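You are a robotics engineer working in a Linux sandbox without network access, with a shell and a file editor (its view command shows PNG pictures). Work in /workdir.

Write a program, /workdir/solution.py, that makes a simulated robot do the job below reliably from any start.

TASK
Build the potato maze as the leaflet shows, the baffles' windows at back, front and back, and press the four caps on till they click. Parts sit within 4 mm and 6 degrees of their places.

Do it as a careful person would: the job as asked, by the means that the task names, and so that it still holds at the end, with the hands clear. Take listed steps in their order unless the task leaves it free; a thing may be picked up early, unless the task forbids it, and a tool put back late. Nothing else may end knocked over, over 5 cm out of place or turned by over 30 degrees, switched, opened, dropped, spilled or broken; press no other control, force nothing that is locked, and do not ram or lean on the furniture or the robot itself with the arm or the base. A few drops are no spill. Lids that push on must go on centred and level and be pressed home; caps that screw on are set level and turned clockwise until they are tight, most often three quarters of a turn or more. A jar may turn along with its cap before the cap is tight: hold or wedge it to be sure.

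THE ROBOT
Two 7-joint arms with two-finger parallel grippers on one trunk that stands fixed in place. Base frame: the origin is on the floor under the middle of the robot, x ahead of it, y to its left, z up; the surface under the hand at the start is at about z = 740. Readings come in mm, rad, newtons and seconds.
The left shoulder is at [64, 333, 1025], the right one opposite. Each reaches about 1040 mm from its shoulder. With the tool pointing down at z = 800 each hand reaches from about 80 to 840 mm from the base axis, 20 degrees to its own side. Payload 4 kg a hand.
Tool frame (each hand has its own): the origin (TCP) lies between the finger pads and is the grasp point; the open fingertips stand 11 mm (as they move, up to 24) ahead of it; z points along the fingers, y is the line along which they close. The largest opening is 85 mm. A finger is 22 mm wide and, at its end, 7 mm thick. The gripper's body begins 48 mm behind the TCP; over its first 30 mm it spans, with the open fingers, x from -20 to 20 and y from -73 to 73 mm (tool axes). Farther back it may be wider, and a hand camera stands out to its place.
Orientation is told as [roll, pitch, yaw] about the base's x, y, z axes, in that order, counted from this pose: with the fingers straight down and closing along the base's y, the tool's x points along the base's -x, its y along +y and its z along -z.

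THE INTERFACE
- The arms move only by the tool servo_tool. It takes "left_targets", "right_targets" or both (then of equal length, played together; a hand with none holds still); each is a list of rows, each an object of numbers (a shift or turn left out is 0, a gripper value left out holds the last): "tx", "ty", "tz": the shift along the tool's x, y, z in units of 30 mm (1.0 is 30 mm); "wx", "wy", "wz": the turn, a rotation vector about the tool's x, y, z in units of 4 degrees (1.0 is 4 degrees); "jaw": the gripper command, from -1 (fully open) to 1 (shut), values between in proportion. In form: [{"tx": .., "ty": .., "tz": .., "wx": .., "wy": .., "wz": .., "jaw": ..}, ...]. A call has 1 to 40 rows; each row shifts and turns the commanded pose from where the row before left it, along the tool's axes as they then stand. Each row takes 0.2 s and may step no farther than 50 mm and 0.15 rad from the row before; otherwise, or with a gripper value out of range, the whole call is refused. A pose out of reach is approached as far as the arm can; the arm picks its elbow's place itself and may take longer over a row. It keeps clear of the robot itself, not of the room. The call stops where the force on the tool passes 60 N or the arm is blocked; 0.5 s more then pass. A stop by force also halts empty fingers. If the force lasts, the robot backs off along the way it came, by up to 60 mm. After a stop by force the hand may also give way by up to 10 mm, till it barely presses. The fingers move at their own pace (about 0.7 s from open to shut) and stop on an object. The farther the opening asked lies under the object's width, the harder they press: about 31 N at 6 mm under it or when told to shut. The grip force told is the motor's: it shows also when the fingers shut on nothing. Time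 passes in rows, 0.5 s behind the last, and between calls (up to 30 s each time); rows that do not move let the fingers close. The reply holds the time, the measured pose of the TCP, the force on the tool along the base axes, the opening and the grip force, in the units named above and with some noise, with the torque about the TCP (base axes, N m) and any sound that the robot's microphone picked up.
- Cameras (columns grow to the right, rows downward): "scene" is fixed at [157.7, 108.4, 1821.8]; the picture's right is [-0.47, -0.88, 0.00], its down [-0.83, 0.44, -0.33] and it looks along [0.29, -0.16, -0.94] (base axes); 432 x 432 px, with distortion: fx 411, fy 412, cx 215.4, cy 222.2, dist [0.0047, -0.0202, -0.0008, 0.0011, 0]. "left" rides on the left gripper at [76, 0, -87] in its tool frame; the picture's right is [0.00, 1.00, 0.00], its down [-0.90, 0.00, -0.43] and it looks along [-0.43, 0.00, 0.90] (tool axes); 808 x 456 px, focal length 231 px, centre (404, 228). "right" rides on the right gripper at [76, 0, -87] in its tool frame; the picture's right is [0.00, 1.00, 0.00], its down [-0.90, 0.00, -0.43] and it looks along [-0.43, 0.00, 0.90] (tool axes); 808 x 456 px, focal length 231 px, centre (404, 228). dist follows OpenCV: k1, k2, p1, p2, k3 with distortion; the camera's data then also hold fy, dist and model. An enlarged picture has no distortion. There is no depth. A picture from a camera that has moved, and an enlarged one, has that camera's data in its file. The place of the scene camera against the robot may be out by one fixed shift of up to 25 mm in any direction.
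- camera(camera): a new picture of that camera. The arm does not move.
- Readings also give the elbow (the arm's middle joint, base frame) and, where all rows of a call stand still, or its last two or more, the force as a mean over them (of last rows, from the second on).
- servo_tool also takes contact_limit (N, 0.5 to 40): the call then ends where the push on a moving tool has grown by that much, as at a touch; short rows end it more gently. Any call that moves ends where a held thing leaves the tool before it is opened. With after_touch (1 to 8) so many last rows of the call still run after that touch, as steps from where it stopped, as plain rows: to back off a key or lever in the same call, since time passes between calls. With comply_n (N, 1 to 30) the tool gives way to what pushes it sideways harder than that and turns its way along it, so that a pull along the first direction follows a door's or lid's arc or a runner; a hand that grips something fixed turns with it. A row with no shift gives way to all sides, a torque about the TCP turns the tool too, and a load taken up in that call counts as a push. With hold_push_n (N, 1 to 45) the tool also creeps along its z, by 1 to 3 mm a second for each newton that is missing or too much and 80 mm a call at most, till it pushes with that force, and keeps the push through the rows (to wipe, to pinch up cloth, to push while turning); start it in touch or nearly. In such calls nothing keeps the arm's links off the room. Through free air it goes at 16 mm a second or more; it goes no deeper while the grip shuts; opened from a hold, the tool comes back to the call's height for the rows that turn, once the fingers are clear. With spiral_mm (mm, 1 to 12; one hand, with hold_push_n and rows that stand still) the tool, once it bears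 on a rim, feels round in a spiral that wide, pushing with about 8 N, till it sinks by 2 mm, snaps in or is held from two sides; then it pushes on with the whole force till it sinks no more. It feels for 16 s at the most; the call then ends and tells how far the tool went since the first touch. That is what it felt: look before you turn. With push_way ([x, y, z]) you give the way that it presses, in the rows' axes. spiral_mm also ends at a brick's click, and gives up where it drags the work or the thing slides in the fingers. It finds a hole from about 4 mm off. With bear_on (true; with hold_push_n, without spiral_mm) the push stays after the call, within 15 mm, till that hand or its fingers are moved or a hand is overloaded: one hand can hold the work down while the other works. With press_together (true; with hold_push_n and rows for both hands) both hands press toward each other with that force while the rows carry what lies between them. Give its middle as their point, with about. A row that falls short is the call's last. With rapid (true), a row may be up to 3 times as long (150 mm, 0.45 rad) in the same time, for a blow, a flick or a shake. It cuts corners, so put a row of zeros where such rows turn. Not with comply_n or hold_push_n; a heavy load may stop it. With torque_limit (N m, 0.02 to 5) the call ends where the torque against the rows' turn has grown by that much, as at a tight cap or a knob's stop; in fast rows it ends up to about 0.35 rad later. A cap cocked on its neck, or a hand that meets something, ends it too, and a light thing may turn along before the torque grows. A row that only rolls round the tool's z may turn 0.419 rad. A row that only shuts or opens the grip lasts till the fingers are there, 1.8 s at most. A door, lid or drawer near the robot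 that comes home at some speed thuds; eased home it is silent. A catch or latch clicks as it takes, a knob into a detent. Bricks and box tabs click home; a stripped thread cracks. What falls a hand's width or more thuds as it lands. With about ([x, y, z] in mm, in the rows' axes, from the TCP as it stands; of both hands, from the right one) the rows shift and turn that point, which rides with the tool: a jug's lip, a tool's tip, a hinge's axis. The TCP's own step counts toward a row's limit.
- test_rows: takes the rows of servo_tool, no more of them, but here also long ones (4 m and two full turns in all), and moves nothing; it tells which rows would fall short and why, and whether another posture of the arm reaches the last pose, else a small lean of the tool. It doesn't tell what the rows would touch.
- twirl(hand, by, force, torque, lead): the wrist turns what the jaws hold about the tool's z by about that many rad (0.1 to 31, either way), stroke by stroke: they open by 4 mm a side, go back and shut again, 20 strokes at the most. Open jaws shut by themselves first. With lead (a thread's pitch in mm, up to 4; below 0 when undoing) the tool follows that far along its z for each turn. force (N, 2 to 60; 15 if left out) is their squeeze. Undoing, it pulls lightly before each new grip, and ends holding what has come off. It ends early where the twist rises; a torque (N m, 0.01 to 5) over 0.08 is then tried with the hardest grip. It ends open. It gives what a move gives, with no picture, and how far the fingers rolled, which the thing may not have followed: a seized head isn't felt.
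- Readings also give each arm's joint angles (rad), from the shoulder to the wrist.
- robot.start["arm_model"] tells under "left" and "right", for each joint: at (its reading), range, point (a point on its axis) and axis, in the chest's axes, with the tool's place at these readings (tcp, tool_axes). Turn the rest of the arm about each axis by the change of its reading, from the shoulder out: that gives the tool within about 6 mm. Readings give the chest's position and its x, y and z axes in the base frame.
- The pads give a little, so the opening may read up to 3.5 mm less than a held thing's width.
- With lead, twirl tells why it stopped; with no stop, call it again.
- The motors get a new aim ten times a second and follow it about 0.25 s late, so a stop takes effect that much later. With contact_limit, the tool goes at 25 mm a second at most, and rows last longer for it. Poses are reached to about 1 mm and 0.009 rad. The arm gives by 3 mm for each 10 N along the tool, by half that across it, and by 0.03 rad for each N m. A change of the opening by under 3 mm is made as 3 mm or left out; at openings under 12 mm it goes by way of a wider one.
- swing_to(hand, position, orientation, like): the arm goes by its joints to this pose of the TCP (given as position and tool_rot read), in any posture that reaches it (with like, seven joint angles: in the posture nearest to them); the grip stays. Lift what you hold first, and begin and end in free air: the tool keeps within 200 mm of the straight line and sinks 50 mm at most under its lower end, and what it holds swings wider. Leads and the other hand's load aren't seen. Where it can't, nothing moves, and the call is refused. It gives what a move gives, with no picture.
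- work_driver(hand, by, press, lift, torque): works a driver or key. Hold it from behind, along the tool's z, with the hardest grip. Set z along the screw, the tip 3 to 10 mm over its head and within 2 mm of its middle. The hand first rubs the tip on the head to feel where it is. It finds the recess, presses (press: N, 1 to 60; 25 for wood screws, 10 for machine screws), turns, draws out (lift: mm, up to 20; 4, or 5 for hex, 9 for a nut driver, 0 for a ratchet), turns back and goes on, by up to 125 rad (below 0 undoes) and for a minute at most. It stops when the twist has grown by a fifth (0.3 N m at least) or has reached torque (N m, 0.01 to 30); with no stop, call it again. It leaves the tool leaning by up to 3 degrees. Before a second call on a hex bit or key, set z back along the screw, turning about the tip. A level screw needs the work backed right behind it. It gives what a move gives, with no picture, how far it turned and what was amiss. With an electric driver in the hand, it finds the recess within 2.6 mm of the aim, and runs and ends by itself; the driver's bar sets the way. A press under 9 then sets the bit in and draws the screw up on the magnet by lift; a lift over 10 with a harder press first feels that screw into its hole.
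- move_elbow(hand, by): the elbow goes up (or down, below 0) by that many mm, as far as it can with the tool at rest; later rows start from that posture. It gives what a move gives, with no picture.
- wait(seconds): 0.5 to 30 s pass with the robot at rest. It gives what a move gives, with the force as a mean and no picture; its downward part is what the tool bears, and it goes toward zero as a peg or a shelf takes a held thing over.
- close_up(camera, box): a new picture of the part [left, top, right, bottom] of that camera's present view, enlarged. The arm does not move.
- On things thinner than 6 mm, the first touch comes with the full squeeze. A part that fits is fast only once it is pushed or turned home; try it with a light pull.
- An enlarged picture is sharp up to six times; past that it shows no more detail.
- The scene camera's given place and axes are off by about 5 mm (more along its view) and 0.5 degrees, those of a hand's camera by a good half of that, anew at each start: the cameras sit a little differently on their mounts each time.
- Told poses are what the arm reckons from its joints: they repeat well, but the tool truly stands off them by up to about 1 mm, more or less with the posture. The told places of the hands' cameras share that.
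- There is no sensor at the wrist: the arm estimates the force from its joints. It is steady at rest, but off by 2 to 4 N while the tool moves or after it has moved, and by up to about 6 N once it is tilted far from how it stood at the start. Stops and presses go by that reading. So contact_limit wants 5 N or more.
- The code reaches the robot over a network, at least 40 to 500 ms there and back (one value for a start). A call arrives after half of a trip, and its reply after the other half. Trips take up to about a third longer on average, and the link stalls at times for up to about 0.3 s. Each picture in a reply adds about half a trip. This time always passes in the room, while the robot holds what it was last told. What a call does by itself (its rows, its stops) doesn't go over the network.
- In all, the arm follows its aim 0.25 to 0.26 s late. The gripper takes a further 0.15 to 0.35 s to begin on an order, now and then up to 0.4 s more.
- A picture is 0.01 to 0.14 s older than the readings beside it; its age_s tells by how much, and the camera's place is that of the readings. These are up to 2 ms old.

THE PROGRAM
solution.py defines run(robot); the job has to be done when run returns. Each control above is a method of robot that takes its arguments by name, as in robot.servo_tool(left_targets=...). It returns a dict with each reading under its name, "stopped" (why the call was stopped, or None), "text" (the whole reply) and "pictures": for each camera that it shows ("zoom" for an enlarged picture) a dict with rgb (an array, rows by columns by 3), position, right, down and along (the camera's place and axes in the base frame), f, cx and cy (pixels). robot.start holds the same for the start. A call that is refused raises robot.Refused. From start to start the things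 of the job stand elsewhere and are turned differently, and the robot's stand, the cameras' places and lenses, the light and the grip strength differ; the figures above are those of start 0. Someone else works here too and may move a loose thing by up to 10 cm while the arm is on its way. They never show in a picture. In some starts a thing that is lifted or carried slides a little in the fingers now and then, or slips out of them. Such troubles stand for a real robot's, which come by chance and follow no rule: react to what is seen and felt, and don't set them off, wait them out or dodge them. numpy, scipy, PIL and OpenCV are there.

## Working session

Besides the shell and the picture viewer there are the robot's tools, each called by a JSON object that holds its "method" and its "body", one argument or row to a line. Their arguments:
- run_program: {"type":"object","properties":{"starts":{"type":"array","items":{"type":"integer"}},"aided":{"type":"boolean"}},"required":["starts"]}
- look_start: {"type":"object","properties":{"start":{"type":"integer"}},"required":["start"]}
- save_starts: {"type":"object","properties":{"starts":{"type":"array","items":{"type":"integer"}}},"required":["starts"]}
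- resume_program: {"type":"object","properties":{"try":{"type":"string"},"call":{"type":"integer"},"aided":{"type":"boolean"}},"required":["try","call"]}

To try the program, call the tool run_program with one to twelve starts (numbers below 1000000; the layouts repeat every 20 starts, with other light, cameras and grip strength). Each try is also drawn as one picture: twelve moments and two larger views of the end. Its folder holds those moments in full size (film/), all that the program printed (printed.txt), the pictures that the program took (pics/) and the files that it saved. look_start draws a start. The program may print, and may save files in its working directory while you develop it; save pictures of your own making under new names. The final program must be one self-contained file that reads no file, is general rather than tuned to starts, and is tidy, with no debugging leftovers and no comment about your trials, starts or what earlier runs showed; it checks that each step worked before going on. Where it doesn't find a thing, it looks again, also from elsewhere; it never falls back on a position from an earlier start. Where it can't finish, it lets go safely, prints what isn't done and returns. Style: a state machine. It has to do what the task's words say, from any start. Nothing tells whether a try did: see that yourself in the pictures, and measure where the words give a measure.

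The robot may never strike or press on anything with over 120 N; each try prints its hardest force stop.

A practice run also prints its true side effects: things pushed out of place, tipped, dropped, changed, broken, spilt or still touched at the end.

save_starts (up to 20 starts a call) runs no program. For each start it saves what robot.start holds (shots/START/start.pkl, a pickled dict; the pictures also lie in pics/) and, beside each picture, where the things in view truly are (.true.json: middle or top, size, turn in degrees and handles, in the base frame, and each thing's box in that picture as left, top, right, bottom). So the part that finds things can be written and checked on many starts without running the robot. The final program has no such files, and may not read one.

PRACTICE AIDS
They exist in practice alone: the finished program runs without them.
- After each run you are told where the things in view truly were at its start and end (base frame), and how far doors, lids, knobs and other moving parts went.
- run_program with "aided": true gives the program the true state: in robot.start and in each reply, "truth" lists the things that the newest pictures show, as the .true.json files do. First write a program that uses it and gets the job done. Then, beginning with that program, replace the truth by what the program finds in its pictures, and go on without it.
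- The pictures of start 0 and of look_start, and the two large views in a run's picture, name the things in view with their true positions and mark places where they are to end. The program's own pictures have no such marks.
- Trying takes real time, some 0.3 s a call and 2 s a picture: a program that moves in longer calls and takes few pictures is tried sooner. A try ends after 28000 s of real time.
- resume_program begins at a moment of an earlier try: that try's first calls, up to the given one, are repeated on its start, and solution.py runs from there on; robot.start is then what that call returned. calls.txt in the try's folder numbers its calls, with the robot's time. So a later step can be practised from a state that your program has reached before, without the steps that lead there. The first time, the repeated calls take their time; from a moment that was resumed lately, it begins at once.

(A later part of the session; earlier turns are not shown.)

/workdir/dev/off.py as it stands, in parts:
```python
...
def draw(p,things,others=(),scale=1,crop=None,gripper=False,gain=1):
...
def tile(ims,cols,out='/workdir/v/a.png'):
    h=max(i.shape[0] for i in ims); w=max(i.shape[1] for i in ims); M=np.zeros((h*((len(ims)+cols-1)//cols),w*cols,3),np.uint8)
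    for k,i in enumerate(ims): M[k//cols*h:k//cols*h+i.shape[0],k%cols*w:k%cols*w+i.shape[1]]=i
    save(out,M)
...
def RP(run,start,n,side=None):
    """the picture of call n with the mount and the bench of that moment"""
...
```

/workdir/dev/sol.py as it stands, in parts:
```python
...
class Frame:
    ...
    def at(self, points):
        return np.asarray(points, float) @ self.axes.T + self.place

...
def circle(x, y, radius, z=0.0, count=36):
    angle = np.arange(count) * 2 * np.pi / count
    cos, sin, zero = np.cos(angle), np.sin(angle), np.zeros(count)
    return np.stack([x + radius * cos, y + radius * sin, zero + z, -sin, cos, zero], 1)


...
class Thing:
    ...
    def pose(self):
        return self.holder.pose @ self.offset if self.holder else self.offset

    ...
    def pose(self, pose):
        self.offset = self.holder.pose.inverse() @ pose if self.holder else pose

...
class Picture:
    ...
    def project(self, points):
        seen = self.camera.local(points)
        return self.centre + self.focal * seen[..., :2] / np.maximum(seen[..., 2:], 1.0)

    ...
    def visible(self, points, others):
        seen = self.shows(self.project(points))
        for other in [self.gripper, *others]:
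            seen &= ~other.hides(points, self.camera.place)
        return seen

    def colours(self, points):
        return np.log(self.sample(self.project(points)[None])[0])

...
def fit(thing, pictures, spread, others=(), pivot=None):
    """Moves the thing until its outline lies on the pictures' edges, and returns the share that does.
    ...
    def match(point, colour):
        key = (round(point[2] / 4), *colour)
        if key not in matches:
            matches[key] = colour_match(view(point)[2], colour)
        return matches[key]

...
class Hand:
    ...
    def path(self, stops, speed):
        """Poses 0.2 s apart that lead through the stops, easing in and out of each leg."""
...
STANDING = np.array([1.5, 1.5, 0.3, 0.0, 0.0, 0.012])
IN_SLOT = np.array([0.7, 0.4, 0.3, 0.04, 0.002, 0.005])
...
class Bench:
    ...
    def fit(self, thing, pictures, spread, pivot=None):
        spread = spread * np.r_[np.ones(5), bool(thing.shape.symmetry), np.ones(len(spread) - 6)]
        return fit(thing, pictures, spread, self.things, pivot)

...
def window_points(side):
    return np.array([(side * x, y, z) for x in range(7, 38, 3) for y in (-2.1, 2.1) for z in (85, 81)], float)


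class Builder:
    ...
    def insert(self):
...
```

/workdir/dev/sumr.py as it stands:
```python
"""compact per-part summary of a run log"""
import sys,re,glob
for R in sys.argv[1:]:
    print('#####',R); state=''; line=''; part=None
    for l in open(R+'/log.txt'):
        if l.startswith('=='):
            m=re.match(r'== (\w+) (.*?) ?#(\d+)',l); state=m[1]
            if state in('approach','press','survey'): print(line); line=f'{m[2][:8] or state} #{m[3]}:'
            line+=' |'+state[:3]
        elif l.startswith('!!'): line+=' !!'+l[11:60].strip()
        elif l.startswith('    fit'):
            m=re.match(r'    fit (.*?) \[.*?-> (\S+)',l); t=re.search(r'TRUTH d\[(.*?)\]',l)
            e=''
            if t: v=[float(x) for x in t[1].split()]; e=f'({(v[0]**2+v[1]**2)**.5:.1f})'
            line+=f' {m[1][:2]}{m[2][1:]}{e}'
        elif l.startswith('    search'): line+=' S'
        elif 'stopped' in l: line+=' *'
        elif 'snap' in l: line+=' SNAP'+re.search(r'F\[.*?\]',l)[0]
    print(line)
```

{"method": "run_program", "body": {
  "starts": [41,44,45,47,49,50,51,53,54,56,57,58],
  "aided": true
}}

```text
start 41: the program ran to its end; ended at 846 s after 481 calls; force stops 0; side effects: none; picture: runs/017_start41/film.png
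truly, at the start (base frame, mm): maze base middle [609.0, 85.0, 752.0], turned -89.0 degrees; window wall middle [459.0, 388.0, 791.0], turned -84.0 degrees; black baffle middle [499.0, 393.0, 798.0], turned -84.0 degrees; black baffle middle [539.0, 397.0, 798.0], turned -84.0 degrees; black baffle middle [578.0, 402.0, 798.0], turned -84.0 degrees; short wall middle [618.0, 406.0, 791.0], turned -84.0 degrees; clear pane middle [658.0, 411.0, 791.0], turned -84.0 degrees; long wall middle [698.0, 415.0, 791.0], turned -84.0 degrees; corner post middle [530.0, -214.0, 811.0], turned -82.0 degrees; corner post middle [537.0, -268.0, 811.0], turned -82.0 degrees; corner post middle [544.0, -321.0, 811.0], turned -82.0 degrees; corner post middle [552.0, -375.0, 811.0], turned -82.0 degrees; clay pot middle [450.0, -221.0, 762.0], turned -82.0 degrees; seed potato middle [460.0, -293.0, 772.0], turned -82.0 degrees; maze lid middle [650.0, -280.0, 757.0], turned -82.0 degrees; post cap middle [494.0, -346.0, 752.0], turned 98.0 degrees
truly, at the end (base frame, mm): maze base middle [610.0, 85.0, 752.0], turned -89.0 degrees; window wall middle [613.0, -20.0, 809.0], turned -179.0 degrees; black baffle middle [610.0, 106.0, 801.0], turned 1.0 degrees; black baffle middle [610.0, 60.0, 801.0], turned -179.0 degrees; black baffle middle [611.0, 23.0, 801.0], turned 1.0 degrees; short wall middle [609.0, 189.0, 808.0], turned -179.0 degrees; clear pane middle [560.0, 84.0, 809.0], turned 91.0 degrees; long wall middle [660.0, 86.0, 809.0], turned 91.0 degrees; corner post middle [658.0, 190.0, 809.0], turned -89.0 degrees; corner post middle [662.0, -19.0, 809.0], turned 1.0 degrees; corner post middle [561.0, -21.0, 809.0], turned 91.0 degrees; corner post middle [557.0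, 188.0, 809.0], turned -89.0 degrees; clay pot middle [609.0, 145.0, 776.0], turned -111.0 degrees; seed potato middle [609.0, 145.0, 812.0], turned -126.0 degrees; maze lid middle [609.0, 85.0, 868.0], turned -89.0 degrees; post cap middle [658.0, 190.0, 868.0], turned 159.0 degrees
[#399 take] Setback: the fingers have not closed on the cap 4.
The potato maze is built.
calls 481 clock 846 real 1054

start 44: the program ran to its end; ended at 849 s after 478 calls; force stops 0; side effects: none; picture: runs/017_start44/film.png
truly, at the start (base frame, mm): maze base middle [535.0, 107.0, 752.0], turned 8.0 degrees; window wall middle [407.0, 358.0, 791.0], turned -97.0 degrees; black baffle middle [447.0, 353.0, 798.0], turned -97.0 degrees; black baffle middle [487.0, 348.0, 798.0], turned -97.0 degrees; black baffle middle [526.0, 343.0, 798.0], turned -97.0 degrees; short wall middle [566.0, 338.0, 791.0], turned -97.0 degrees; clear pane middle [606.0, 334.0, 791.0], turned -97.0 degrees; long wall middle [646.0, 329.0, 791.0], turned -97.0 degrees; corner post middle [496.0, -150.0, 811.0], turned -81.0 degrees; corner post middle [505.0, -203.0, 811.0], turned -81.0 degrees; corner post middle [513.0, -256.0, 811.0], turned -81.0 degrees; corner post middle [522.0, -310.0, 811.0], turned -81.0 degrees; clay pot middle [416.0, -159.0, 762.0], turned -81.0 degrees; seed potato middle [428.0, -231.0, 772.0], turned -81.0 degrees; maze lid middle [617.0, -212.0, 757.0], turned -81.0 degrees; post cap middle [464.0, -283.0, 752.0], turned 99.0 degrees
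truly, at the end (base frame, mm): maze base middle [535.0, 107.0, 752.0], turned 8.0 degrees; window wall middle [639.0, 120.0, 808.0], turned 98.0 degrees; black baffle middle [514.0, 104.0, 801.0], turned 98.0 degrees; black baffle middle [560.0, 110.0, 801.0], turned -82.0 degrees; black baffle middle [595.0, 116.0, 801.0], turned 98.0 degrees; short wall middle [431.0, 92.0, 808.0], turned 98.0 degrees; clear pane middle [543.0, 57.0, 809.0], turned -172.0 degrees; long wall middle [528.0, 156.0, 809.0], turned -172.0 degrees; corner post middle [424.0, 142.0, 809.0], turned -172.0 degrees; corner post middle [632.0, 171.0, 809.0], turned -82.0 degrees; corner post middle [646.0, 72.0, 809.0], turned -172.0 degrees; corner post middle [438.0, 43.0, 809.0], turned -82.0 degrees; clay pot middle [475.0, 99.0, 776.0], turned -118.0 degrees; seed potato middle [474.0, 99.0, 812.0], turned -137.0 degrees; maze lid middle [535.0, 107.0, 868.0], turned 7.0 degrees; post cap middle [424.0, 142.0, 868.0], turned 62.0 degrees
The potato maze is built.
calls 478 clock 849 real 978

start 45: the program ran to its end; ended at 778 s after 454 calls; force stops 0; side effects: none; picture: runs/017_start45/film.png
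truly, at the start (base frame, mm): maze base middle [416.0, 31.0, 752.0], turned 48.0 degrees; window wall middle [328.0, 365.0, 791.0], turned -88.0 degrees; black baffle middle [368.0, 367.0, 798.0], turned -88.0 degrees; black baffle middle [408.0, 369.0, 798.0], turned -88.0 degrees; black baffle middle [448.0, 371.0, 798.0], turned -88.0 degrees; short wall middle [488.0, 372.0, 791.0], turned -88.0 degrees; clear pane middle [528.0, 374.0, 791.0], turned -88.0 degrees; long wall middle [568.0, 376.0, 791.0], turned -88.0 degrees; corner post middle [425.0, -215.0, 811.0], turned -96.0 degrees; corner post middle [419.0, -268.0, 811.0], turned -96.0 degrees; corner post middle [414.0, -322.0, 811.0], turned -96.0 degrees; corner post middle [408.0, -376.0, 811.0], turned -96.0 degrees; clay pot middle [346.0, -202.0, 762.0], turned -96.0 degrees; seed potato middle [338.0, -275.0, 772.0], turned -96.0 degrees; maze lid middle [526.0, -306.0, 757.0], turned -96.0 degrees; post cap middle [359.0, -334.0, 752.0], turned 84.0 degrees
truly, at the end (base frame, mm): maze base middle [416.0, 31.0, 752.0], turned 48.0 degrees; window wall middle [487.0, 109.0, 808.0], turned 138.0 degrees; black baffle middle [404.0, 17.0, 801.0], turned 138.0 degrees; black baffle middle [431.0, 48.0, 801.0], turned -42.0 degrees; black baffle middle [460.0, 81.0, 801.0], turned 138.0 degrees; short wall middle [347.0, -48.0, 808.0], turned 139.0 degrees; clear pane middle [454.0, -2.0, 809.0], turned -132.0 degrees; long wall middle [379.0, 65.0, 809.0], turned -132.0 degrees; corner post middle [309.0, -15.0, 809.0], turned -132.0 degrees; corner post middle [448.0, 143.0, 809.0], turned -132.0 degrees; corner post middle [523.0, 76.0, 809.0], turned -132.0 degrees; corner post middle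 [383.0, -81.0, 809.0], turned -42.0 degrees; clay pot middle [376.0, -14.0, 776.0], turned -92.0 degrees; seed potato middle [375.0, -14.0, 812.0], turned -108.0 degrees; maze lid middle [415.0, 31.0, 867.0], turned -131.0 degrees; post cap middle [448.0, 143.0, 868.0], turned 52.0 degrees
The potato maze is built.
calls 454 clock 778 real 954

start 47: the program ran to its end; ended at 771 s after 469 calls; force stops 0; side effects: none; picture: runs/017_start47/film.png
truly, at the start (base frame, mm): maze base middle [454.0, 59.0, 752.0], turned -14.0 degrees; window wall middle [375.0, 364.0, 791.0], turned -99.0 degrees; black baffle middle [414.0, 358.0, 798.0], turned -99.0 degrees; black baffle middle [454.0, 352.0, 798.0], turned -99.0 degrees; black baffle middle [493.0, 345.0, 798.0], turned -99.0 degrees; short wall middle [533.0, 339.0, 791.0], turned -99.0 degrees; clear pane middle [572.0, 332.0, 791.0], turned -99.0 degrees; long wall middle [612.0, 326.0, 791.0], turned -99.0 degrees; corner post middle [437.0, -151.0, 811.0], turned -86.0 degrees; corner post middle [441.0, -205.0, 811.0], turned -86.0 degrees; corner post middle [444.0, -259.0, 811.0], turned -86.0 degrees; corner post middle [448.0, -313.0, 811.0], turned -86.0 degrees; clay pot middle [357.0, -153.0, 762.0], turned -86.0 degrees; seed potato middle [362.0, -225.0, 772.0], turned -86.0 degrees; maze lid middle [552.0, -225.0, 757.0], turned -86.0 degrees; post cap middle [393.0, -280.0, 752.0], turned 94.0 degrees
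truly, at the end (base frame, mm): maze base middle [454.0, 59.0, 752.0], turned -14.0 degrees; window wall middle [557.0, 35.0, 808.0], turned 77.0 degrees; black baffle middle [474.0, 55.0, 801.0], turned -104.0 degrees; black baffle middle [517.0, 44.0, 801.0], turned 76.0 degrees; clear pane middle [444.0, 10.0, 809.0], turned 167.0 degrees; long wall middle [467.0, 108.0, 809.0], turned 166.0 degrees; corner post middle [364.0, 132.0, 809.0], turned 166.0 degrees; corner post middle [568.0, 83.0, 809.0], turned -104.0 degrees; maze lid middle [454.0, 59.0, 867.0], turned -14.0 degrees; post cap middle [364.0, 132.0, 868.0], turned 123.0 degrees; post cap middle [568.0, 83.0, 868.0], turned -145.0 degrees; post cap middle [545.0, -14.0, 868.0], turned 125.0 degrees; post cap middle [341.0, 35.0, 868.0], turned 126.0 degrees; panel rack middle [495.0, 345.0, 751.0], turned -99.0 degrees; post stand middle [442.0, -232.0, 754.0], turned -86.0 degrees; maze pan middle [468.0, -230.0, 747.0], turned -86.0 degrees
[#263 take] Setback: the left hand did not get where it should: stopped in row 10 (left hand): the held thing left the tool; the commanded pose is now the measured one.
The potato maze is built.
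calls 469 clock 771 real 935

start 49: the program ran to its end; ended at 754 s after 462 calls; force stops 0; side effects: none; picture: runs/017_start49/film.png
truly, at the start (base frame, mm): maze base middle [452.0, 182.0, 752.0], turned -77.0 degrees; window wall middle [298.0, 497.0, 791.0], turned -93.0 degrees; black baffle middle [338.0, 495.0, 798.0], turned -93.0 degrees; black baffle middle [378.0, 492.0, 798.0], turned -93.0 degrees; black baffle middle [418.0, 490.0, 798.0], turned -93.0 degrees; short wall middle [458.0, 488.0, 791.0], turned -93.0 degrees; clear pane middle [498.0, 485.0, 791.0], turned -93.0 degrees; long wall middle [538.0, 483.0, 791.0], turned -93.0 degrees; corner post middle [399.0, -72.0, 811.0], turned -82.0 degrees; corner post middle [406.0, -126.0, 811.0], turned -82.0 degrees; corner post middle [413.0, -179.0, 811.0], turned -82.0 degrees; corner post middle [421.0, -233.0, 811.0], turned -82.0 degrees; clay pot middle [319.0, -79.0, 762.0], turned -82.0 degrees; seed potato middle [329.0, -151.0, 772.0], turned -82.0 degrees; maze lid middle [519.0, -138.0, 757.0], turned -82.0 degrees; post cap middle [363.0, -204.0, 752.0], turned 98.0 degrees
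truly, at the end (base frame, mm): maze base middle [452.0, 182.0, 752.0], turned -77.0 degrees; window wall middle [476.0, 79.0, 808.0], turned -167.0 degrees; black baffle middle [449.0, 196.0, 801.0], turned 13.0 degrees; black baffle middle [458.0, 156.0, 801.0], turned -167.0 degrees; black baffle middle [466.0, 122.0, 801.0], turned 13.0 degrees; short wall middle [430.0, 284.0, 808.0], turned -167.0 degrees; clear pane middle [403.0, 171.0, 809.0], turned 103.0 degrees; long wall middle [501.0, 192.0, 809.0], turned 103.0 degrees; corner post middle [477.0, 295.0, 809.0], turned -77.0 degrees; corner post middle [524.0, 90.0, 809.0], turned -77.0 degrees; corner post middle [427.0, 68.0, 809.0], turned -77.0 degrees; corner post middle [380.0, 273.0, 809.0], turned -167.0 degrees; clay pot middle [439.0, 241.0, 776.0], turned -10.0 degrees; seed potato middle [439.0, 241.0, 812.0], turned -25.0 degrees; maze lid middle [452.0, 181.0, 867.0], turned -77.0 degrees; post cap middle [477.0, 295.0, 868.0], turned -174.0 degrees
The potato maze is built.
calls 462 clock 754 real 914

start 50: the program ran to its end; ended at 708 s after 392 calls; force stops 0; side effects: none; picture: runs/017_start50/film.png
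truly, at the start (base frame, mm): maze base middle [444.0, 53.0, 752.0], turned 106.0 degrees; window wall middle [295.0, 332.0, 791.0], turned -81.0 degrees; black baffle middle [334.0, 338.0, 798.0], turned -81.0 degrees; black baffle middle [374.0, 344.0, 798.0], turned -81.0 degrees; black baffle middle [413.0, 350.0, 798.0], turned -81.0 degrees; short wall middle [453.0, 357.0, 791.0], turned -81.0 degrees; clear pane middle [493.0, 363.0, 791.0], turned -81.0 degrees; long wall middle [532.0, 369.0, 791.0], turned -81.0 degrees; corner post middle [367.0, -187.0, 811.0], turned -87.0 degrees; corner post middle [370.0, -241.0, 811.0], turned -87.0 degrees; corner post middle [373.0, -295.0, 811.0], turned -87.0 degrees; corner post middle [376.0, -349.0, 811.0], turned -87.0 degrees; clay pot middle [287.0, -188.0, 762.0], turned -87.0 degrees; seed potato middle [291.0, -261.0, 772.0], turned -87.0 degrees; maze lid middle [481.0, -262.0, 757.0], turned -87.0 degrees; post cap middle [321.0, -316.0, 752.0], turned 93.0 degrees
truly, at the end (base frame, mm): maze base middle [444.0, 53.0, 752.0], turned 106.0 degrees; black baffle middle [449.0, 38.0, 801.0], turned -164.0 degrees; black baffle middle [438.0, 78.0, 801.0], turned -164.0 degrees; black baffle middle [426.0, 117.0, 801.0], turned -164.0 degrees; short wall middle [473.0, -49.0, 808.0], turned 15.0 degrees; clear pane middle [493.0, 65.0, 809.0], turned -75.0 degrees; long wall middle [396.0, 39.0, 809.0], turned -75.0 degrees; corner post middle [424.0, -62.0, 809.0], turned -74.0 degrees; corner post middle [368.0, 140.0, 809.0], turned 105.0 degrees; corner post middle [465.0, 167.0, 809.0], turned -74.0 degrees; corner post middle [521.0, -35.0, 809.0], turned 16.0 degrees; maze lid middle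 [444.0, 52.0, 868.0], turned -75.0 degrees; post cap middle [425.0, -62.0, 869.0], turned -177.0 degrees; post cap middle [368.0, 141.0, 869.0], turned 94.0 degrees; post cap middle [273.0, -319.0, 752.0], turned 93.0 degrees; post cap middle [276.0, -369.0, 752.0], turned 93.0 degrees
[#371 take] Setback: the right hand did not get where it should: it fell short.
[#374 recover] Setback: the right hand did not get where it should: it fell short.
[#377 recover] Setback: the right hand did not get where it should: it fell short.
[#380 recover] Setback: the right hand did not get where it should: it fell short.
[#383 recover] Setback: the right hand did not get where it should: it fell short.
[#386 recover] Setback: the right hand did not get where it should: it fell short.
[#389 recover] Setback: the right hand did not get where it should: it fell short.
[#392 give_up] Setback: the right hand did not get where it should: it fell short.
Not done: fit cap 3, fit cap 4, press cap 1, press cap 2.
calls 392 clock 708 real 757

start 51: the program ran to its end; ended at 905 s after 472 calls; force stops 0; side effects: none; picture: runs/017_start51/film.png
truly, at the start (base frame, mm): maze base middle [498.0, -23.0, 752.0], turned -66.0 degrees; window wall middle [459.0, 411.0, 791.0], turned -115.0 degrees; black baffle middle [495.0, 395.0, 798.0], turned -115.0 degrees; black baffle middle [532.0, 378.0, 798.0], turned -115.0 degrees; black baffle middle [568.0, 361.0, 798.0], turned -115.0 degrees; short wall middle [604.0, 345.0, 791.0], turned -115.0 degrees; clear pane middle [641.0, 328.0, 791.0], turned -115.0 degrees; long wall middle [677.0, 311.0, 791.0], turned -115.0 degrees; corner post middle [525.0, -315.0, 811.0], turned -91.0 degrees; corner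 post middle [524.0, -369.0, 811.0], turned -91.0 degrees; corner post middle [523.0, -423.0, 811.0], turned -91.0 degrees; corner post middle [521.0, -477.0, 811.0], turned -91.0 degrees; clay pot middle [446.0, -309.0, 762.0], turned -91.0 degrees; seed potato middle [444.0, -382.0, 772.0], turned -91.0 degrees; maze lid middle [633.0, -399.0, 757.0], turned -91.0 degrees; post cap middle [469.0, -439.0, 752.0], turned 89.0 degrees
truly, at the end (base frame, mm): maze base middle [498.0, -23.0, 752.0], turned -66.0 degrees; window wall middle [542.0, -118.0, 808.0], turned 25.0 degrees; black baffle middle [489.0, -4.0, 801.0], turned 24.0 degrees; black baffle middle [509.0, -47.0, 801.0], turned -156.0 degrees; black baffle middle [523.0, -79.0, 801.0], turned 24.0 degrees; short wall middle [456.0, 73.0, 808.0], turned -155.0 degrees; clear pane middle [453.0, -45.0, 809.0], turned 115.0 degrees; long wall middle [544.0, -3.0, 809.0], turned 115.0 degrees; corner post middle [500.0, 93.0, 809.0], turned 114.0 degrees; corner post middle [587.0, -98.0, 809.0], turned 114.0 degrees; corner post middle [496.0, -140.0, 809.0], turned 25.0 degrees; corner post middle [409.0, 52.0, 809.0], turned -66.0 degrees; clay pot middle [473.0, 33.0, 776.0], turned -141.0 degrees; seed potato middle [471.0, 32.0, 812.0], turned -21.0 degrees; maze lid middle [497.0, -23.0, 867.0], turned -66.0 degrees; post cap middle [500.0, 93.0, 868.0], turned 83.0 degrees
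The potato maze is built.
calls 472 clock 904 real 1075

start 53: the program ran to its end; ended at 948 s after 486 calls; force stops 0; side effects: none; picture: runs/017_start53/film.png
truly, at the start (base frame, mm): maze base middle [436.0, 125.0, 752.0], turned 19.0 degrees; window wall middle [364.0, 412.0, 791.0], turned -81.0 degrees; black baffle middle [404.0, 418.0, 798.0], turned -81.0 degrees; black baffle middle [443.0, 424.0, 798.0], turned -81.0 degrees; black baffle middle [483.0, 430.0, 798.0], turned -81.0 degrees; short wall middle [522.0, 436.0, 791.0], turned -81.0 degrees; clear pane middle [562.0, 442.0, 791.0], turned -81.0 degrees; long wall middle [601.0, 448.0, 791.0], turned -81.0 degrees; corner post middle [464.0, -223.0, 811.0], turned -91.0 degrees; corner post middle [463.0, -277.0, 811.0], turned -91.0 degrees; corner post middle [462.0, -331.0, 811.0], turned -91.0 degrees; corner post middle [460.0, -385.0, 811.0], turned -91.0 degrees; clay pot middle [384.0, -217.0, 762.0], turned -91.0 degrees; seed potato middle [382.0, -290.0, 772.0], turned -91.0 degrees; maze lid middle [572.0, -306.0, 757.0], turned -91.0 degrees; post cap middle [408.0, -348.0, 752.0], turned 89.0 degrees
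truly, at the end (base frame, mm): maze base middle [436.0, 125.0, 752.0], turned 18.0 degrees; window wall middle [536.0, 158.0, 808.0], turned 109.0 degrees; black baffle middle [417.0, 118.0, 801.0], turned 108.0 degrees; black baffle middle [455.0, 132.0, 801.0], turned -72.0 degrees; black baffle middle [494.0, 144.0, 801.0], turned 108.0 degrees; short wall middle [337.0, 91.0, 808.0], turned 109.0 degrees; clear pane middle [453.0, 78.0, 809.0], turned -161.0 degrees; long wall middle [421.0, 173.0, 809.0], turned -162.0 degrees; corner post middle [321.0, 139.0, 809.0], turned -161.0 degrees; corner post middle [520.0, 206.0, 809.0], turned -161.0 degrees; corner post middle [552.0, 111.0, 809.0], turned -71.0 degrees; clay pot middle [379.0, 106.0, 776.0], turned -102.0 degrees; seed potato middle [380.0, 107.0, 812.0], turned -148.0 degrees; maze lid middle [436.0, 125.0, 867.0], turned 18.0 degrees; post cap middle [520.0, 206.0, 868.0], turned -148.0 degrees; post cap middle [552.0, 111.0, 868.0], turned -149.0 degrees
The potato maze is built.
calls 486 clock 948 real 1183

start 54: the program ran to its end; ended at 789 s after 465 calls; force stops 0; side effects: none; picture: runs/017_start54/film.png
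truly, at the start (base frame, mm): maze base middle [558.0, 219.0, 752.0], turned -175.0 degrees; window wall middle [450.0, 534.0, 791.0], turned -94.0 degrees; black baffle middle [490.0, 532.0, 798.0], turned -94.0 degrees; black baffle middle [530.0, 529.0, 798.0], turned -94.0 degrees; black baffle middle [570.0, 527.0, 798.0], turned -94.0 degrees; short wall middle [610.0, 524.0, 791.0], turned -94.0 degrees; clear pane middle [650.0, 522.0, 791.0], turned -94.0 degrees; long wall middle [690.0, 519.0, 791.0], turned -94.0 degrees; corner post middle [575.0, -28.0, 811.0], turned -92.0 degrees; corner post middle [573.0, -82.0, 811.0], turned -92.0 degrees; corner post middle [571.0, -136.0, 811.0], turned -92.0 degrees; corner post middle [569.0, -190.0, 811.0], turned -92.0 degrees; clay pot middle [496.0, -21.0, 762.0], turned -92.0 degrees; seed potato middle [493.0, -94.0, 772.0], turned -92.0 degrees; maze lid middle [682.0, -113.0, 757.0], turned -92.0 degrees; post cap middle [517.0, -152.0, 752.0], turned 88.0 degrees
truly, at the end (base frame, mm): maze base middle [558.0, 219.0, 752.0], turned -175.0 degrees; window wall middle [453.0, 210.0, 809.0], turned 95.0 degrees; black baffle middle [576.0, 221.0, 801.0], turned -85.0 degrees; black baffle middle [535.0, 217.0, 801.0], turned 95.0 degrees; black baffle middle [493.0, 214.0, 801.0], turned -85.0 degrees; short wall middle [663.0, 227.0, 808.0], turned 94.0 degrees; clear pane middle [555.0, 269.0, 809.0], turned -175.0 degrees; long wall middle [563.0, 169.0, 809.0], turned -175.0 degrees; corner post middle [667.0, 178.0, 809.0], turned 95.0 degrees; corner post middle [457.0, 161.0, 809.0], turned -175.0 degrees; corner post middle [449.0, 260.0, 809.0], turned 5.0 degrees; corner post middle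 [658.0, 278.0, 809.0], turned -175.0 degrees; clay pot middle [618.0, 224.0, 776.0], turned -177.0 degrees; seed potato middle [620.0, 223.0, 812.0], turned -57.0 degrees; maze lid middle [558.0, 219.0, 868.0], turned 5.0 degrees; post cap middle [457.0, 160.0, 868.0], turned 92.0 degrees
The potato maze is built.
calls 465 clock 789 real 940

start 56: the program ran to its end; ended at 870 s after 464 calls; force stops 0; side effects: none; picture: runs/017_start56/film.png
truly, at the start (base frame, mm): maze base middle [536.0, 22.0, 752.0], turned 112.0 degrees; window wall middle [422.0, 446.0, 791.0], turned -85.0 degrees; black baffle middle [462.0, 450.0, 798.0], turned -85.0 degrees; black baffle middle [502.0, 454.0, 798.0], turned -85.0 degrees; black baffle middle [542.0, 457.0, 798.0], turned -85.0 degrees; short wall middle [582.0, 461.0, 791.0], turned -85.0 degrees; clear pane middle [622.0, 465.0, 791.0], turned -85.0 degrees; long wall middle [661.0, 468.0, 791.0], turned -85.0 degrees; corner post middle [504.0, -223.0, 811.0], turned -87.0 degrees; corner post middle [508.0, -277.0, 811.0], turned -87.0 degrees; corner post middle [511.0, -331.0, 811.0], turned -87.0 degrees; corner post middle [514.0, -385.0, 811.0], turned -87.0 degrees; clay pot middle [424.0, -224.0, 762.0], turned -87.0 degrees; seed potato middle [429.0, -297.0, 772.0], turned -87.0 degrees; maze lid middle [619.0, -298.0, 757.0], turned -87.0 degrees; post cap middle [459.0, -352.0, 752.0], turned 93.0 degrees
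truly, at the end (base frame, mm): maze base middle [536.0, 22.0, 752.0], turned 112.0 degrees; window wall middle [497.0, 120.0, 808.0], turned -158.0 degrees; clear pane middle [583.0, 40.0, 809.0], turned 112.0 degrees; corner post middle [529.0, -94.0, 809.0], turned -158.0 degrees; corner post middle [450.0, 100.0, 809.0], turned -158.0 degrees; corner post middle [543.0, 138.0, 809.0], turned 22.0 degrees; maze lid middle [536.0, 22.0, 867.0], turned -68.0 degrees; post cap middle [529.0, -94.0, 868.0], turned -170.0 degrees; post cap middle [450.0, 100.0, 868.0], turned 100.0 degrees; post cap middle [622.0, -57.0, 868.0], turned 176.0 degrees; post cap middle [543.0, 138.0, 868.0], turned 131.0 degrees; panel rack middle [544.0, 457.0, 751.0], turned -85.0 degrees; post stand middle [509.0, -305.0, 754.0], turned -87.0 degrees; maze pan middle [534.0, -303.0, 747.0], turned -87.0 degrees
The potato maze is built.
calls 464 clock 870 real 1052

start 57: the program ran to its end; ended at 844 s after 490 calls; force stops 0; side effects: none; picture: runs/017_start57/film.png
truly, at the start (base frame, mm): maze base middle [539.0, 98.0, 752.0], turned -132.0 degrees; window wall middle [419.0, 420.0, 791.0], turned -92.0 degrees; black baffle middle [459.0, 418.0, 798.0], turned -92.0 degrees; black baffle middle [499.0, 416.0, 798.0], turned -92.0 degrees; black baffle middle [539.0, 415.0, 798.0], turned -92.0 degrees; short wall middle [579.0, 413.0, 791.0], turned -92.0 degrees; clear pane middle [619.0, 411.0, 791.0], turned -92.0 degrees; long wall middle [659.0, 409.0, 791.0], turned -92.0 degrees; corner post middle [494.0, -140.0, 811.0], turned -92.0 degrees; corner post middle [492.0, -194.0, 811.0], turned -92.0 degrees; corner post middle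 [490.0, -248.0, 811.0], turned -92.0 degrees; corner post middle [487.0, -302.0, 811.0], turned -92.0 degrees; clay pot middle [414.0, -133.0, 762.0], turned -92.0 degrees; seed potato middle [411.0, -205.0, 772.0], turned -92.0 degrees; maze lid middle [601.0, -225.0, 757.0], turned -92.0 degrees; post cap middle [436.0, -264.0, 752.0], turned 88.0 degrees
truly, at the end (base frame, mm): maze base middle [539.0, 98.0, 752.0], turned -132.0 degrees; window wall middle [470.0, 19.0, 808.0], turned 139.0 degrees; black baffle middle [550.0, 111.0, 801.0], turned -42.0 degrees; black baffle middle [522.0, 80.0, 801.0], turned 138.0 degrees; black baffle middle [496.0, 50.0, 801.0], turned -42.0 degrees; short wall middle [610.0, 175.0, 808.0], turned 138.0 degrees; clear pane middle [501.0, 131.0, 809.0], turned -132.0 degrees; long wall middle [577.0, 65.0, 809.0], turned -132.0 degrees; corner post middle [646.0, 142.0, 809.0], turned -132.0 degrees; corner post middle [506.0, -14.0, 809.0], turned -132.0 degrees; corner post middle [432.0, 53.0, 809.0], turned -132.0 degrees; corner post middle [572.0, 209.0, 809.0], turned -132.0 degrees; clay pot middle [579.0, 143.0, 776.0], turned 17.0 degrees; seed potato middle [579.0, 142.0, 812.0], turned -31.0 degrees; maze lid middle [538.0, 98.0, 867.0], turned -132.0 degrees; post cap middle [506.0, -14.0, 868.0], turned 135.0 degrees
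[#27 take] Setback: the pot has gone from under the hand.
The potato maze is built.
calls 490 clock 843 real 1014

start 58: the program ran to its end; ended at 779 s after 453 calls; force stops 0; side effects: none; picture: runs/017_start58/film.png
truly, at the start (base frame, mm): maze base middle [423.0, 157.0, 752.0], turned 77.0 degrees; window wall middle [319.0, 457.0, 791.0], turned -81.0 degrees; black baffle middle [358.0, 463.0, 798.0], turned -81.0 degrees; black baffle middle [398.0, 469.0, 798.0], turned -81.0 degrees; black baffle middle [437.0, 475.0, 798.0], turned -81.0 degrees; short wall middle [477.0, 482.0, 791.0], turned -81.0 degrees; clear pane middle [516.0, 488.0, 791.0], turned -81.0 degrees; long wall middle [556.0, 494.0, 791.0], turned -81.0 degrees; corner post middle [364.0, -142.0, 811.0], turned -81.0 degrees; corner post middle [372.0, -195.0, 811.0], turned -81.0 degrees; corner post middle [380.0, -249.0, 811.0], turned -81.0 degrees; corner post middle [388.0, -302.0, 811.0], turned -81.0 degrees; clay pot middle [284.0, -150.0, 762.0], turned -81.0 degrees; seed potato middle [295.0, -222.0, 772.0], turned -81.0 degrees; maze lid middle [485.0, -206.0, 757.0], turned -81.0 degrees; post cap middle [330.0, -274.0, 752.0], turned 99.0 degrees
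truly, at the end (base frame, mm): maze base middle [423.0, 156.0, 752.0], turned 77.0 degrees; window wall middle [447.0, 259.0, 809.0], turned 167.0 degrees; black baffle middle [419.0, 136.0, 801.0], turned 167.0 degrees; black baffle middle [428.0, 178.0, 801.0], turned -13.0 degrees; black baffle middle [437.0, 216.0, 801.0], turned 167.0 degrees; short wall middle [400.0, 53.0, 808.0], turned 167.0 degrees; clear pane middle [472.0, 145.0, 809.0], turned 77.0 degrees; long wall middle [374.0, 167.0, 809.0], turned 77.0 degrees; corner post middle [351.0, 65.0, 809.0], turned -103.0 degrees; corner post middle [397.0, 271.0, 809.0], turned -103.0 degrees; corner post middle [495.0, 248.0, 809.0], turned -103.0 degrees; corner post middle [448.0, 43.0, 809.0], turned -13.0 degrees; clay pot middle [409.0, 98.0, 776.0], turned -79.0 degrees; seed potato middle [410.0, 97.0, 812.0], turned 26.0 degrees; maze lid middle [422.0, 157.0, 868.0], turned -103.0 degrees; post cap middle [397.0, 271.0, 868.0], turned 56.0 degrees
The potato maze is built.
calls 453 clock 778 real 970
```

```bash
cd /workdir && python3 dev/sumr.py runs/017_start50 | cut -c1-220 | sed -n 1,9p; grep -A32 '== approach baffle 2' runs/017_start50/log.txt | sed 's/ F\[.*\] w/ w/' | cut -c1-170;  n=$(grep -n '!!' runs/017_start50/log.txt | head -1 | cut -d: -f1); sed -n "$((n-14)),$((n+8))p" runs/017_start50/log.txt | cut -c1-190
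```

```text
##### runs/017_start50

pot #0: |sur S ba.94(2.6) ba.66(2.4) ba.49(44.1) ba.30(12.3) ba.45(19.3) ba.47(16.3) S ra.96 ra.74 ra.64 ra.60 ra.84 ra.44 S S li.00(2.6) li.77(9.5) li.76(11.7) li.52(21.9) li.57(35.8) |cal S ba.94(2.1) ba.63(2.1) ba.25(
pot #21: |app po.99(1.3) |tak po.98(1.1) po.97(1.1) po.95(1.7) |ali ba.96(1.1) |ins po.92(1.4) ba.91(1.3) * |let |ins ba.95(1.3) po.85(0.8)
potato #41: |app po.67(0.5) S po.69(1.2) |tak po.57(0.8) po.65(0.8) po.62(0.7) |ali ba.94(0.5) |ins po.58(1.4) po.68(0.5) ba.93(0.3) |let |ins ba.91(0.3) po.63(2.3)
baffle 1 #64: |app ra.93 ba.81(0.2) |tak ba.85(0.5) ba.82(0.7) ba.88(1.0) |ali ba.94(0.5) |ins ba.95(1.3) ba.90(0.4) * |let |ins ba.90(0.5) ba.98(1.5)
baffle 2 #86: |app ra.90 ba.83(0.3) |tak ba.91(0.6) ba.59(0.1) ba.91(0.9) |ali ba.91(0.6) |ins ba.97(0.8) ba.89(0.5) * |let |ins ba.91(0.4) ba.89(0.9)
baffle 3 #106: |app ra.99 ba.97(0.6) |tak ba.88(0.3) ba.90(0.3) ba.84(1.4) |ali ba.90(0.7) |ins ba.88(1.4) ba.88(0.6) * |let |ins ba.84(0.5) ba.99(0.6)
post 1 #126: |app po.80 po.81(1.0) |tak po.81(0.9) po.82(0.9) po.61(0.4) |ali ba.89(0.9) |ins po.87(1.3) ba.89(1.0) |let |ins ba.85(1.4) po.84(1.3)
== approach baffle 2 #86 t179 real214
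    plan left lean 0 twist -83 spare 396
  #87 t183 l 15r  p[371.5 335.9 918.1] w22.0 q[-0.05  0.19 -0.04  2.12  0.01  0.84  1.43] ey340  
    fit rack [88] s1.5 -> 0.90 d[ 0.14  0.16 -0.09][ 0.    0.   -0.07]  
    fit baffle 2 [88] s0.7 -> 0.83 d[ 0.14  0.01 -0.04][ 2.17 -0.    0.27] TRUTH d[ 0.3 -0.1 -0.2] dyaw 0.1 tilt 2 
== take baffle 2 #88 t183 real216
    plan left lean 0 twist 97 spare 396
  #89 t190 l 27r  p[377.  344.1 918.1] w22.0 q[ 0.33  0.2   0.45  2.12 -0.12  0.84 -1.55] ey307  
  #90 t192 l 1r {'contact_limit': 9} p[376.8 344.4 883.2] w22.0 q[ 0.3   0.28  0.43  2.17 -0.17  0.72 -1.49] ey301  
    fit baffle 2 [91] s0.7 -> 0.91 d[-0.18  0.47 -0.19][-0.49 -0.05 -0.23] TRUTH d[-0.5 -0.4 -0.4] dyaw -0.1 tilt 2 
    fit baffle 2 [88, 91] s0.7 -> 0.59 d[0.27 0.01 0.07][0.68 0.   0.09] TRUTH d[ 0.  -0.1 -0.3] dyaw -0.0 tilt 2 
  #92 t195 l 2r {'contact_limit': 9} p[375.8 344.6 842.4] w22.0 q[ 0.26  0.37  0.39  2.23 -0.25  0.58 -1.41] ey297  
  #93 t196 l 1r  p[375.9 344.6 842.7] w4.1 q[ 0.26  0.37  0.39  2.23 -0.25  0.58 -1.41] ey297  
    fit baffle 2 [94] s0.7 -> 0.91 d[-0.12  0.92 -0.05][ 0.02 -0.1  -0.11] TRUTH d[-0.9 -0.  -0.3] dyaw -0.1 tilt 0 
  #95 t200 l 12r  p[375.7 344.3 988.5] w4.1 q[ 0.37  0.08  0.45  1.98 -0.04  1.09 -1.62] ey322  
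== align baffle 2 #95 t200 real230
  #96 t203 l 14r  p[421.2  43.9 988. ] w4.1 q[ 0.7   0.41  0.04  1.53 -0.02  1.2  -0.92] ey227  
    fit base [97] s1.5 -> 0.91 d[-0.22 -0.29  0.05][0. 0. 0.] TRUTH d[ 0.  -0.6  0.1] dyaw -0.6 tilt 0 
== insert baffle 2 #97 t203 real235
  #98 t204 l 1r  p[439.   74.3 989.2] w4.1 q[ 0.63  0.4   0.06  1.54 -0.03  1.21 -0.83] ey238  
  #99 t210 l 5r {'contact_limit': 9} p[438.4  73.7 872.2] w4.1 q[ 0.62  0.55  0.05  1.73 -0.04  0.87 -0.83] ey207  
    fit baffle 2 [100] s0.5 -> 0.97 d[-0.09 -0.13 -0.19][-0.08  0.39 -0.16] TRUTH d[-0.8  0.2 -1. ] dyaw 0.2 tilt 0 
    fit base [100] s0.5 -> 0.89 d[0.3  0.27 0.01][ 0.    0.   -0.04] TRUTH d[-0.3 -0.4  0.1] dyaw -0.6 tilt 0 
  #101 t211 l 1r {'contact_limit': 8} p[437.8  73.9 863.9] w4.1 q[ 0.63  0.55  0.05  1.75 -0.03  0.84 -0.84] ey204  
  #102 t215 l 12r {'contact_limit': 7} p[438.7  74.1 845.7] w4.1 q[ 0.63  0.58  0.05  1.76 -0.04  0.8  -0.83] ey198 stopped in row 12 (left hand): the force on the tool c
== let_go baffle 2 #102 t215 real249
  #103 t216 l 1r  p[438.7  74.1 845.7] w13.9 q[ 0.63  0.58  0.05  1.76 -0.04  0.8  -0.83] ey198  
  #104 t218 l 7r  p[439.1  73.6 918. ] w13.9 q[ 0.63  0.48  0.06  1.67 -0.03  1.   -0.84] ey220  
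== inspect baffle 2 #104 t218 real252
  #105 t219 l 1r  p[408.2  91.4 917.1] w13.9 q[ 0.64  0.41  0.05  1.79 -0.02  0.94 -0.85] ey235  
    fit base [106] s0.8 -> 0.91 d[ 0.02 -0.03  0.07][0.   0.   0.05] TRUTH d[-0.3 -0.3  0.1] dyaw -0.6 tilt 0 
    fit baffle 2 [106] s0.7 -> 0.89 d[ 0.45 -0.32  0.01][-4.3  -0.01  0.02] TRUTH d[-0.9  0.3 -0. ] dyaw -0.6 tilt 4 
== approach baffle 3 #106 t219 real254
    plan right lean 0 twist -36 spare 510
  #362 t670 r 16r  p[ 367.8 -383.4  917.4] F[ 2.4  1.  -1.7] w36.0 q[-0.22  0.19 -0.06  2.11  0.02  0.84 -0.63] ey-353  
    fit cap 3 [363] s1.5 -> 0.95 d[-0.89 -1.43 -0.01][0. 0. 0.] TRUTH d[-148.4 -307.  -116.5] dyaw 0.0 tilt 0 
== take cap 3 #363 t670 real728
    plan right lean 0 twist -35 spare 510
  #364 t673 r 5r  p[ 276.4 -368.5  917.9] F[ 2.   0.8 -0.8] w36.0 q[-0.24 -0.01 -0.06  2.35  0.    0.81 -0.61] ey-334  
  #365 t683 r 6r {'contact_limit': 9} p[ 277.7 -368.9  795.7] F[ 2.6 -0.9 -0.6] w36.0 q[ 2.04 -0.98  1.71  2.55  1.27  1.02 -2.08] ey-632  
  #366 t684 r 1r {'contact_limit': 9} p[ 277.7 -368.9  795.8] F[ 2.6 -0.9 -0.6] w36.0 q[ 2.04 -0.97  1.71  2.55  1.27  1.02 -2.08] ey-632  
  #367 t684 r 1r {'contact_limit': 9} p[ 277.7 -368.8  795.8] F[ 2.5 -0.9 -0.7] w36.0 q[ 2.04 -0.98  1.71  2.55  1.27  1.02 -2.08] ey-632  
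    fit cap 3 [368] s1.5 -> 0.98 d[-0.2  -0.27 -0.1 ][0. 0. 0.] TRUTH d[-148.6 -307.2 -116.6] dyaw 0.0 tilt 0 
    fit cap 3 [363, 368] s1.5 -> 0.94 d[-0.03  0.13 -0.16][0. 0. 0.] TRUTH d[-148.7 -307.1 -116.8] dyaw 0.0 tilt 0 
  #369 t686 r 2r {'contact_limit': 9} p[ 277.7 -368.8  795.8] F[ 2.5 -0.9 -0.6] w36.0 q[ 2.04 -0.98  1.71  2.55  1.27  1.02 -2.08] ey-632  
  #370 t687 r 2r {'contact_limit': 9} p[ 277.7 -368.8  795.8] F[ 2.5 -0.9 -0.7] w36.0 q[ 2.04 -0.98  1.71  2.55  1.27  1.02 -2.08] ey-632  
  #371 t688 r 2r {'contact_limit': 9} p[ 277.7 -368.9  795.8] F[ 2.5 -0.8 -0.6] w36.0 q[ 2.04 -0.98  1.71  2.55  1.27  1.02 -2.08] ey-632  
!! SETBACK the right hand did not get where it should: it fell short
== recover cap 3 #371 t688 real741
  #372 t689 r 11r  p[ 277.7 -368.9  795.8] F[ 2.6 -0.9 -0.7] w36.0 q[ 2.04 -0.98  1.71  2.55  1.27  1.02 -2.08] ey-632  
  #373 t690 r 10r  p[ 277.7 -368.9  795.7] F[ 2.5 -0.9 -0.6] w36.0 q[ 2.04 -0.98  1.71  2.55  1.27  1.02 -2.08] ey-632  
  #374 t690 r 10r  p[ 277.7 -368.9  795.8] F[ 2.5 -0.9 -0.7] w36.0 q[ 2.04 -0.98  1.71  2.55  1.27  1.02 -2.08] ey-632  
!! SETBACK the right hand did not get where it should: it fell short
== recover cap 3 #374 t690 real743
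  #375 t692 r 11r  p[ 277.7 -368.9  795.8] F[ 2.5 -0.8 -0.7] w36.0 q[ 2.04 -0.98  1.71  2.55  1.27  1.02 -2.08] ey-632  
  #376 t692 r 10r  p[ 277.7 -368.9  795.8] F[ 2.6 -0.9 -0.7] w36.0 q[ 2.04 -0.98  1.71  2.55  1.27  1.02 -2.08] ey-632  
```

```bash
cd /workdir && cat > /tmp/a.py <<'E'
import sys; sys.path.insert(0,'dev')
from off import *
import re,glob
ims=[]
for R in sorted(glob.glob('runs/017_*')):
    start=int(R.split('start')[1]); out=[]
    for l in open(R+'/log.txt'):
        if l.startswith('=='): state=l.split()[1]
        m=re.match(r'    fit (baffle \d) \[(\d+)\] s0.7',l)
        if m and state in('approach','inspect'):
            p,b=RP(17,start,int(m[2])); t=[t for t in b.kit if t.name==m[1]][0]; b.fit(t.holder,[p],STANDING); b.fit(t,[p],IN_SLOT)
            L=[]
            for side in(1,-1):
                pts=t.pose.at(window_points(side)); pts=pts[p.visible(pts,b.things)]; L.append(p.colours(pts).mean() if len(pts)>5 else np.nan)
            out.append(f'{state[0]}{L[0]-L[1]:+.2f}')
            if start==50 and state=='approach' or abs(L[0]-L[1])<0.3:
                im=draw(p,[t],b.things,scale=2,gain=1.8)
                for side,c in((1,(255,0,0)),(-1,(255,255,0))):
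                    pts=t.pose.at(window_points(side)); pts=pts[p.visible(pts,b.things)]
                    for u in p.project(pts)*2: cv2.circle(im,tuple(u.astype(int)),1,c,-1)
                u=(p.project(t.pose.at([0,0,80]))*2).astype(int); ims.append(im[max(0,u[1]-200):u[1]+200,max(0,u[0]-220):u[0]+220])
    print(start,*out)
tile(ims[:6],3)
E
python3 /tmp/a.py
```

```text
41 a+1.29 i+0.98 a+1.37 i+0.97 a+1.26 i+1.13
44 a+1.28 i+1.20 a+1.25 i+0.83 a+1.27 i+1.14
45 a+1.02 i+1.13 a+1.14 i+0.95 a+1.29 i+0.76
47 a+1.21 i+0.89 a+1.22 i+0.76 a+1.25 i+1.07
49 a+1.14 i+1.11 a+1.32 i+0.60 a+1.26 i+1.11
50 a+1.32 i+1.01 a-0.67 i-0.49 a+1.22 i+1.06
51 a+1.28 i+1.05 a+1.34 i+1.08 a+1.33 i+1.01
53 a+1.28 i+1.10 a+1.32 i+1.09 a+1.31 i+0.95
54 a+1.30 i+0.92 a+1.30 i+1.09 a+1.27 i+0.99
56 a+1.40 i+0.96 a+1.30 i+1.30 a+1.34 i+1.01
57 a+1.31 i+0.96 a+1.35 i+1.14 a+1.23 i+1.10
58 a+0.99 i+1.01 a+1.28 i+1.02 a+1.35 i+1.12
```

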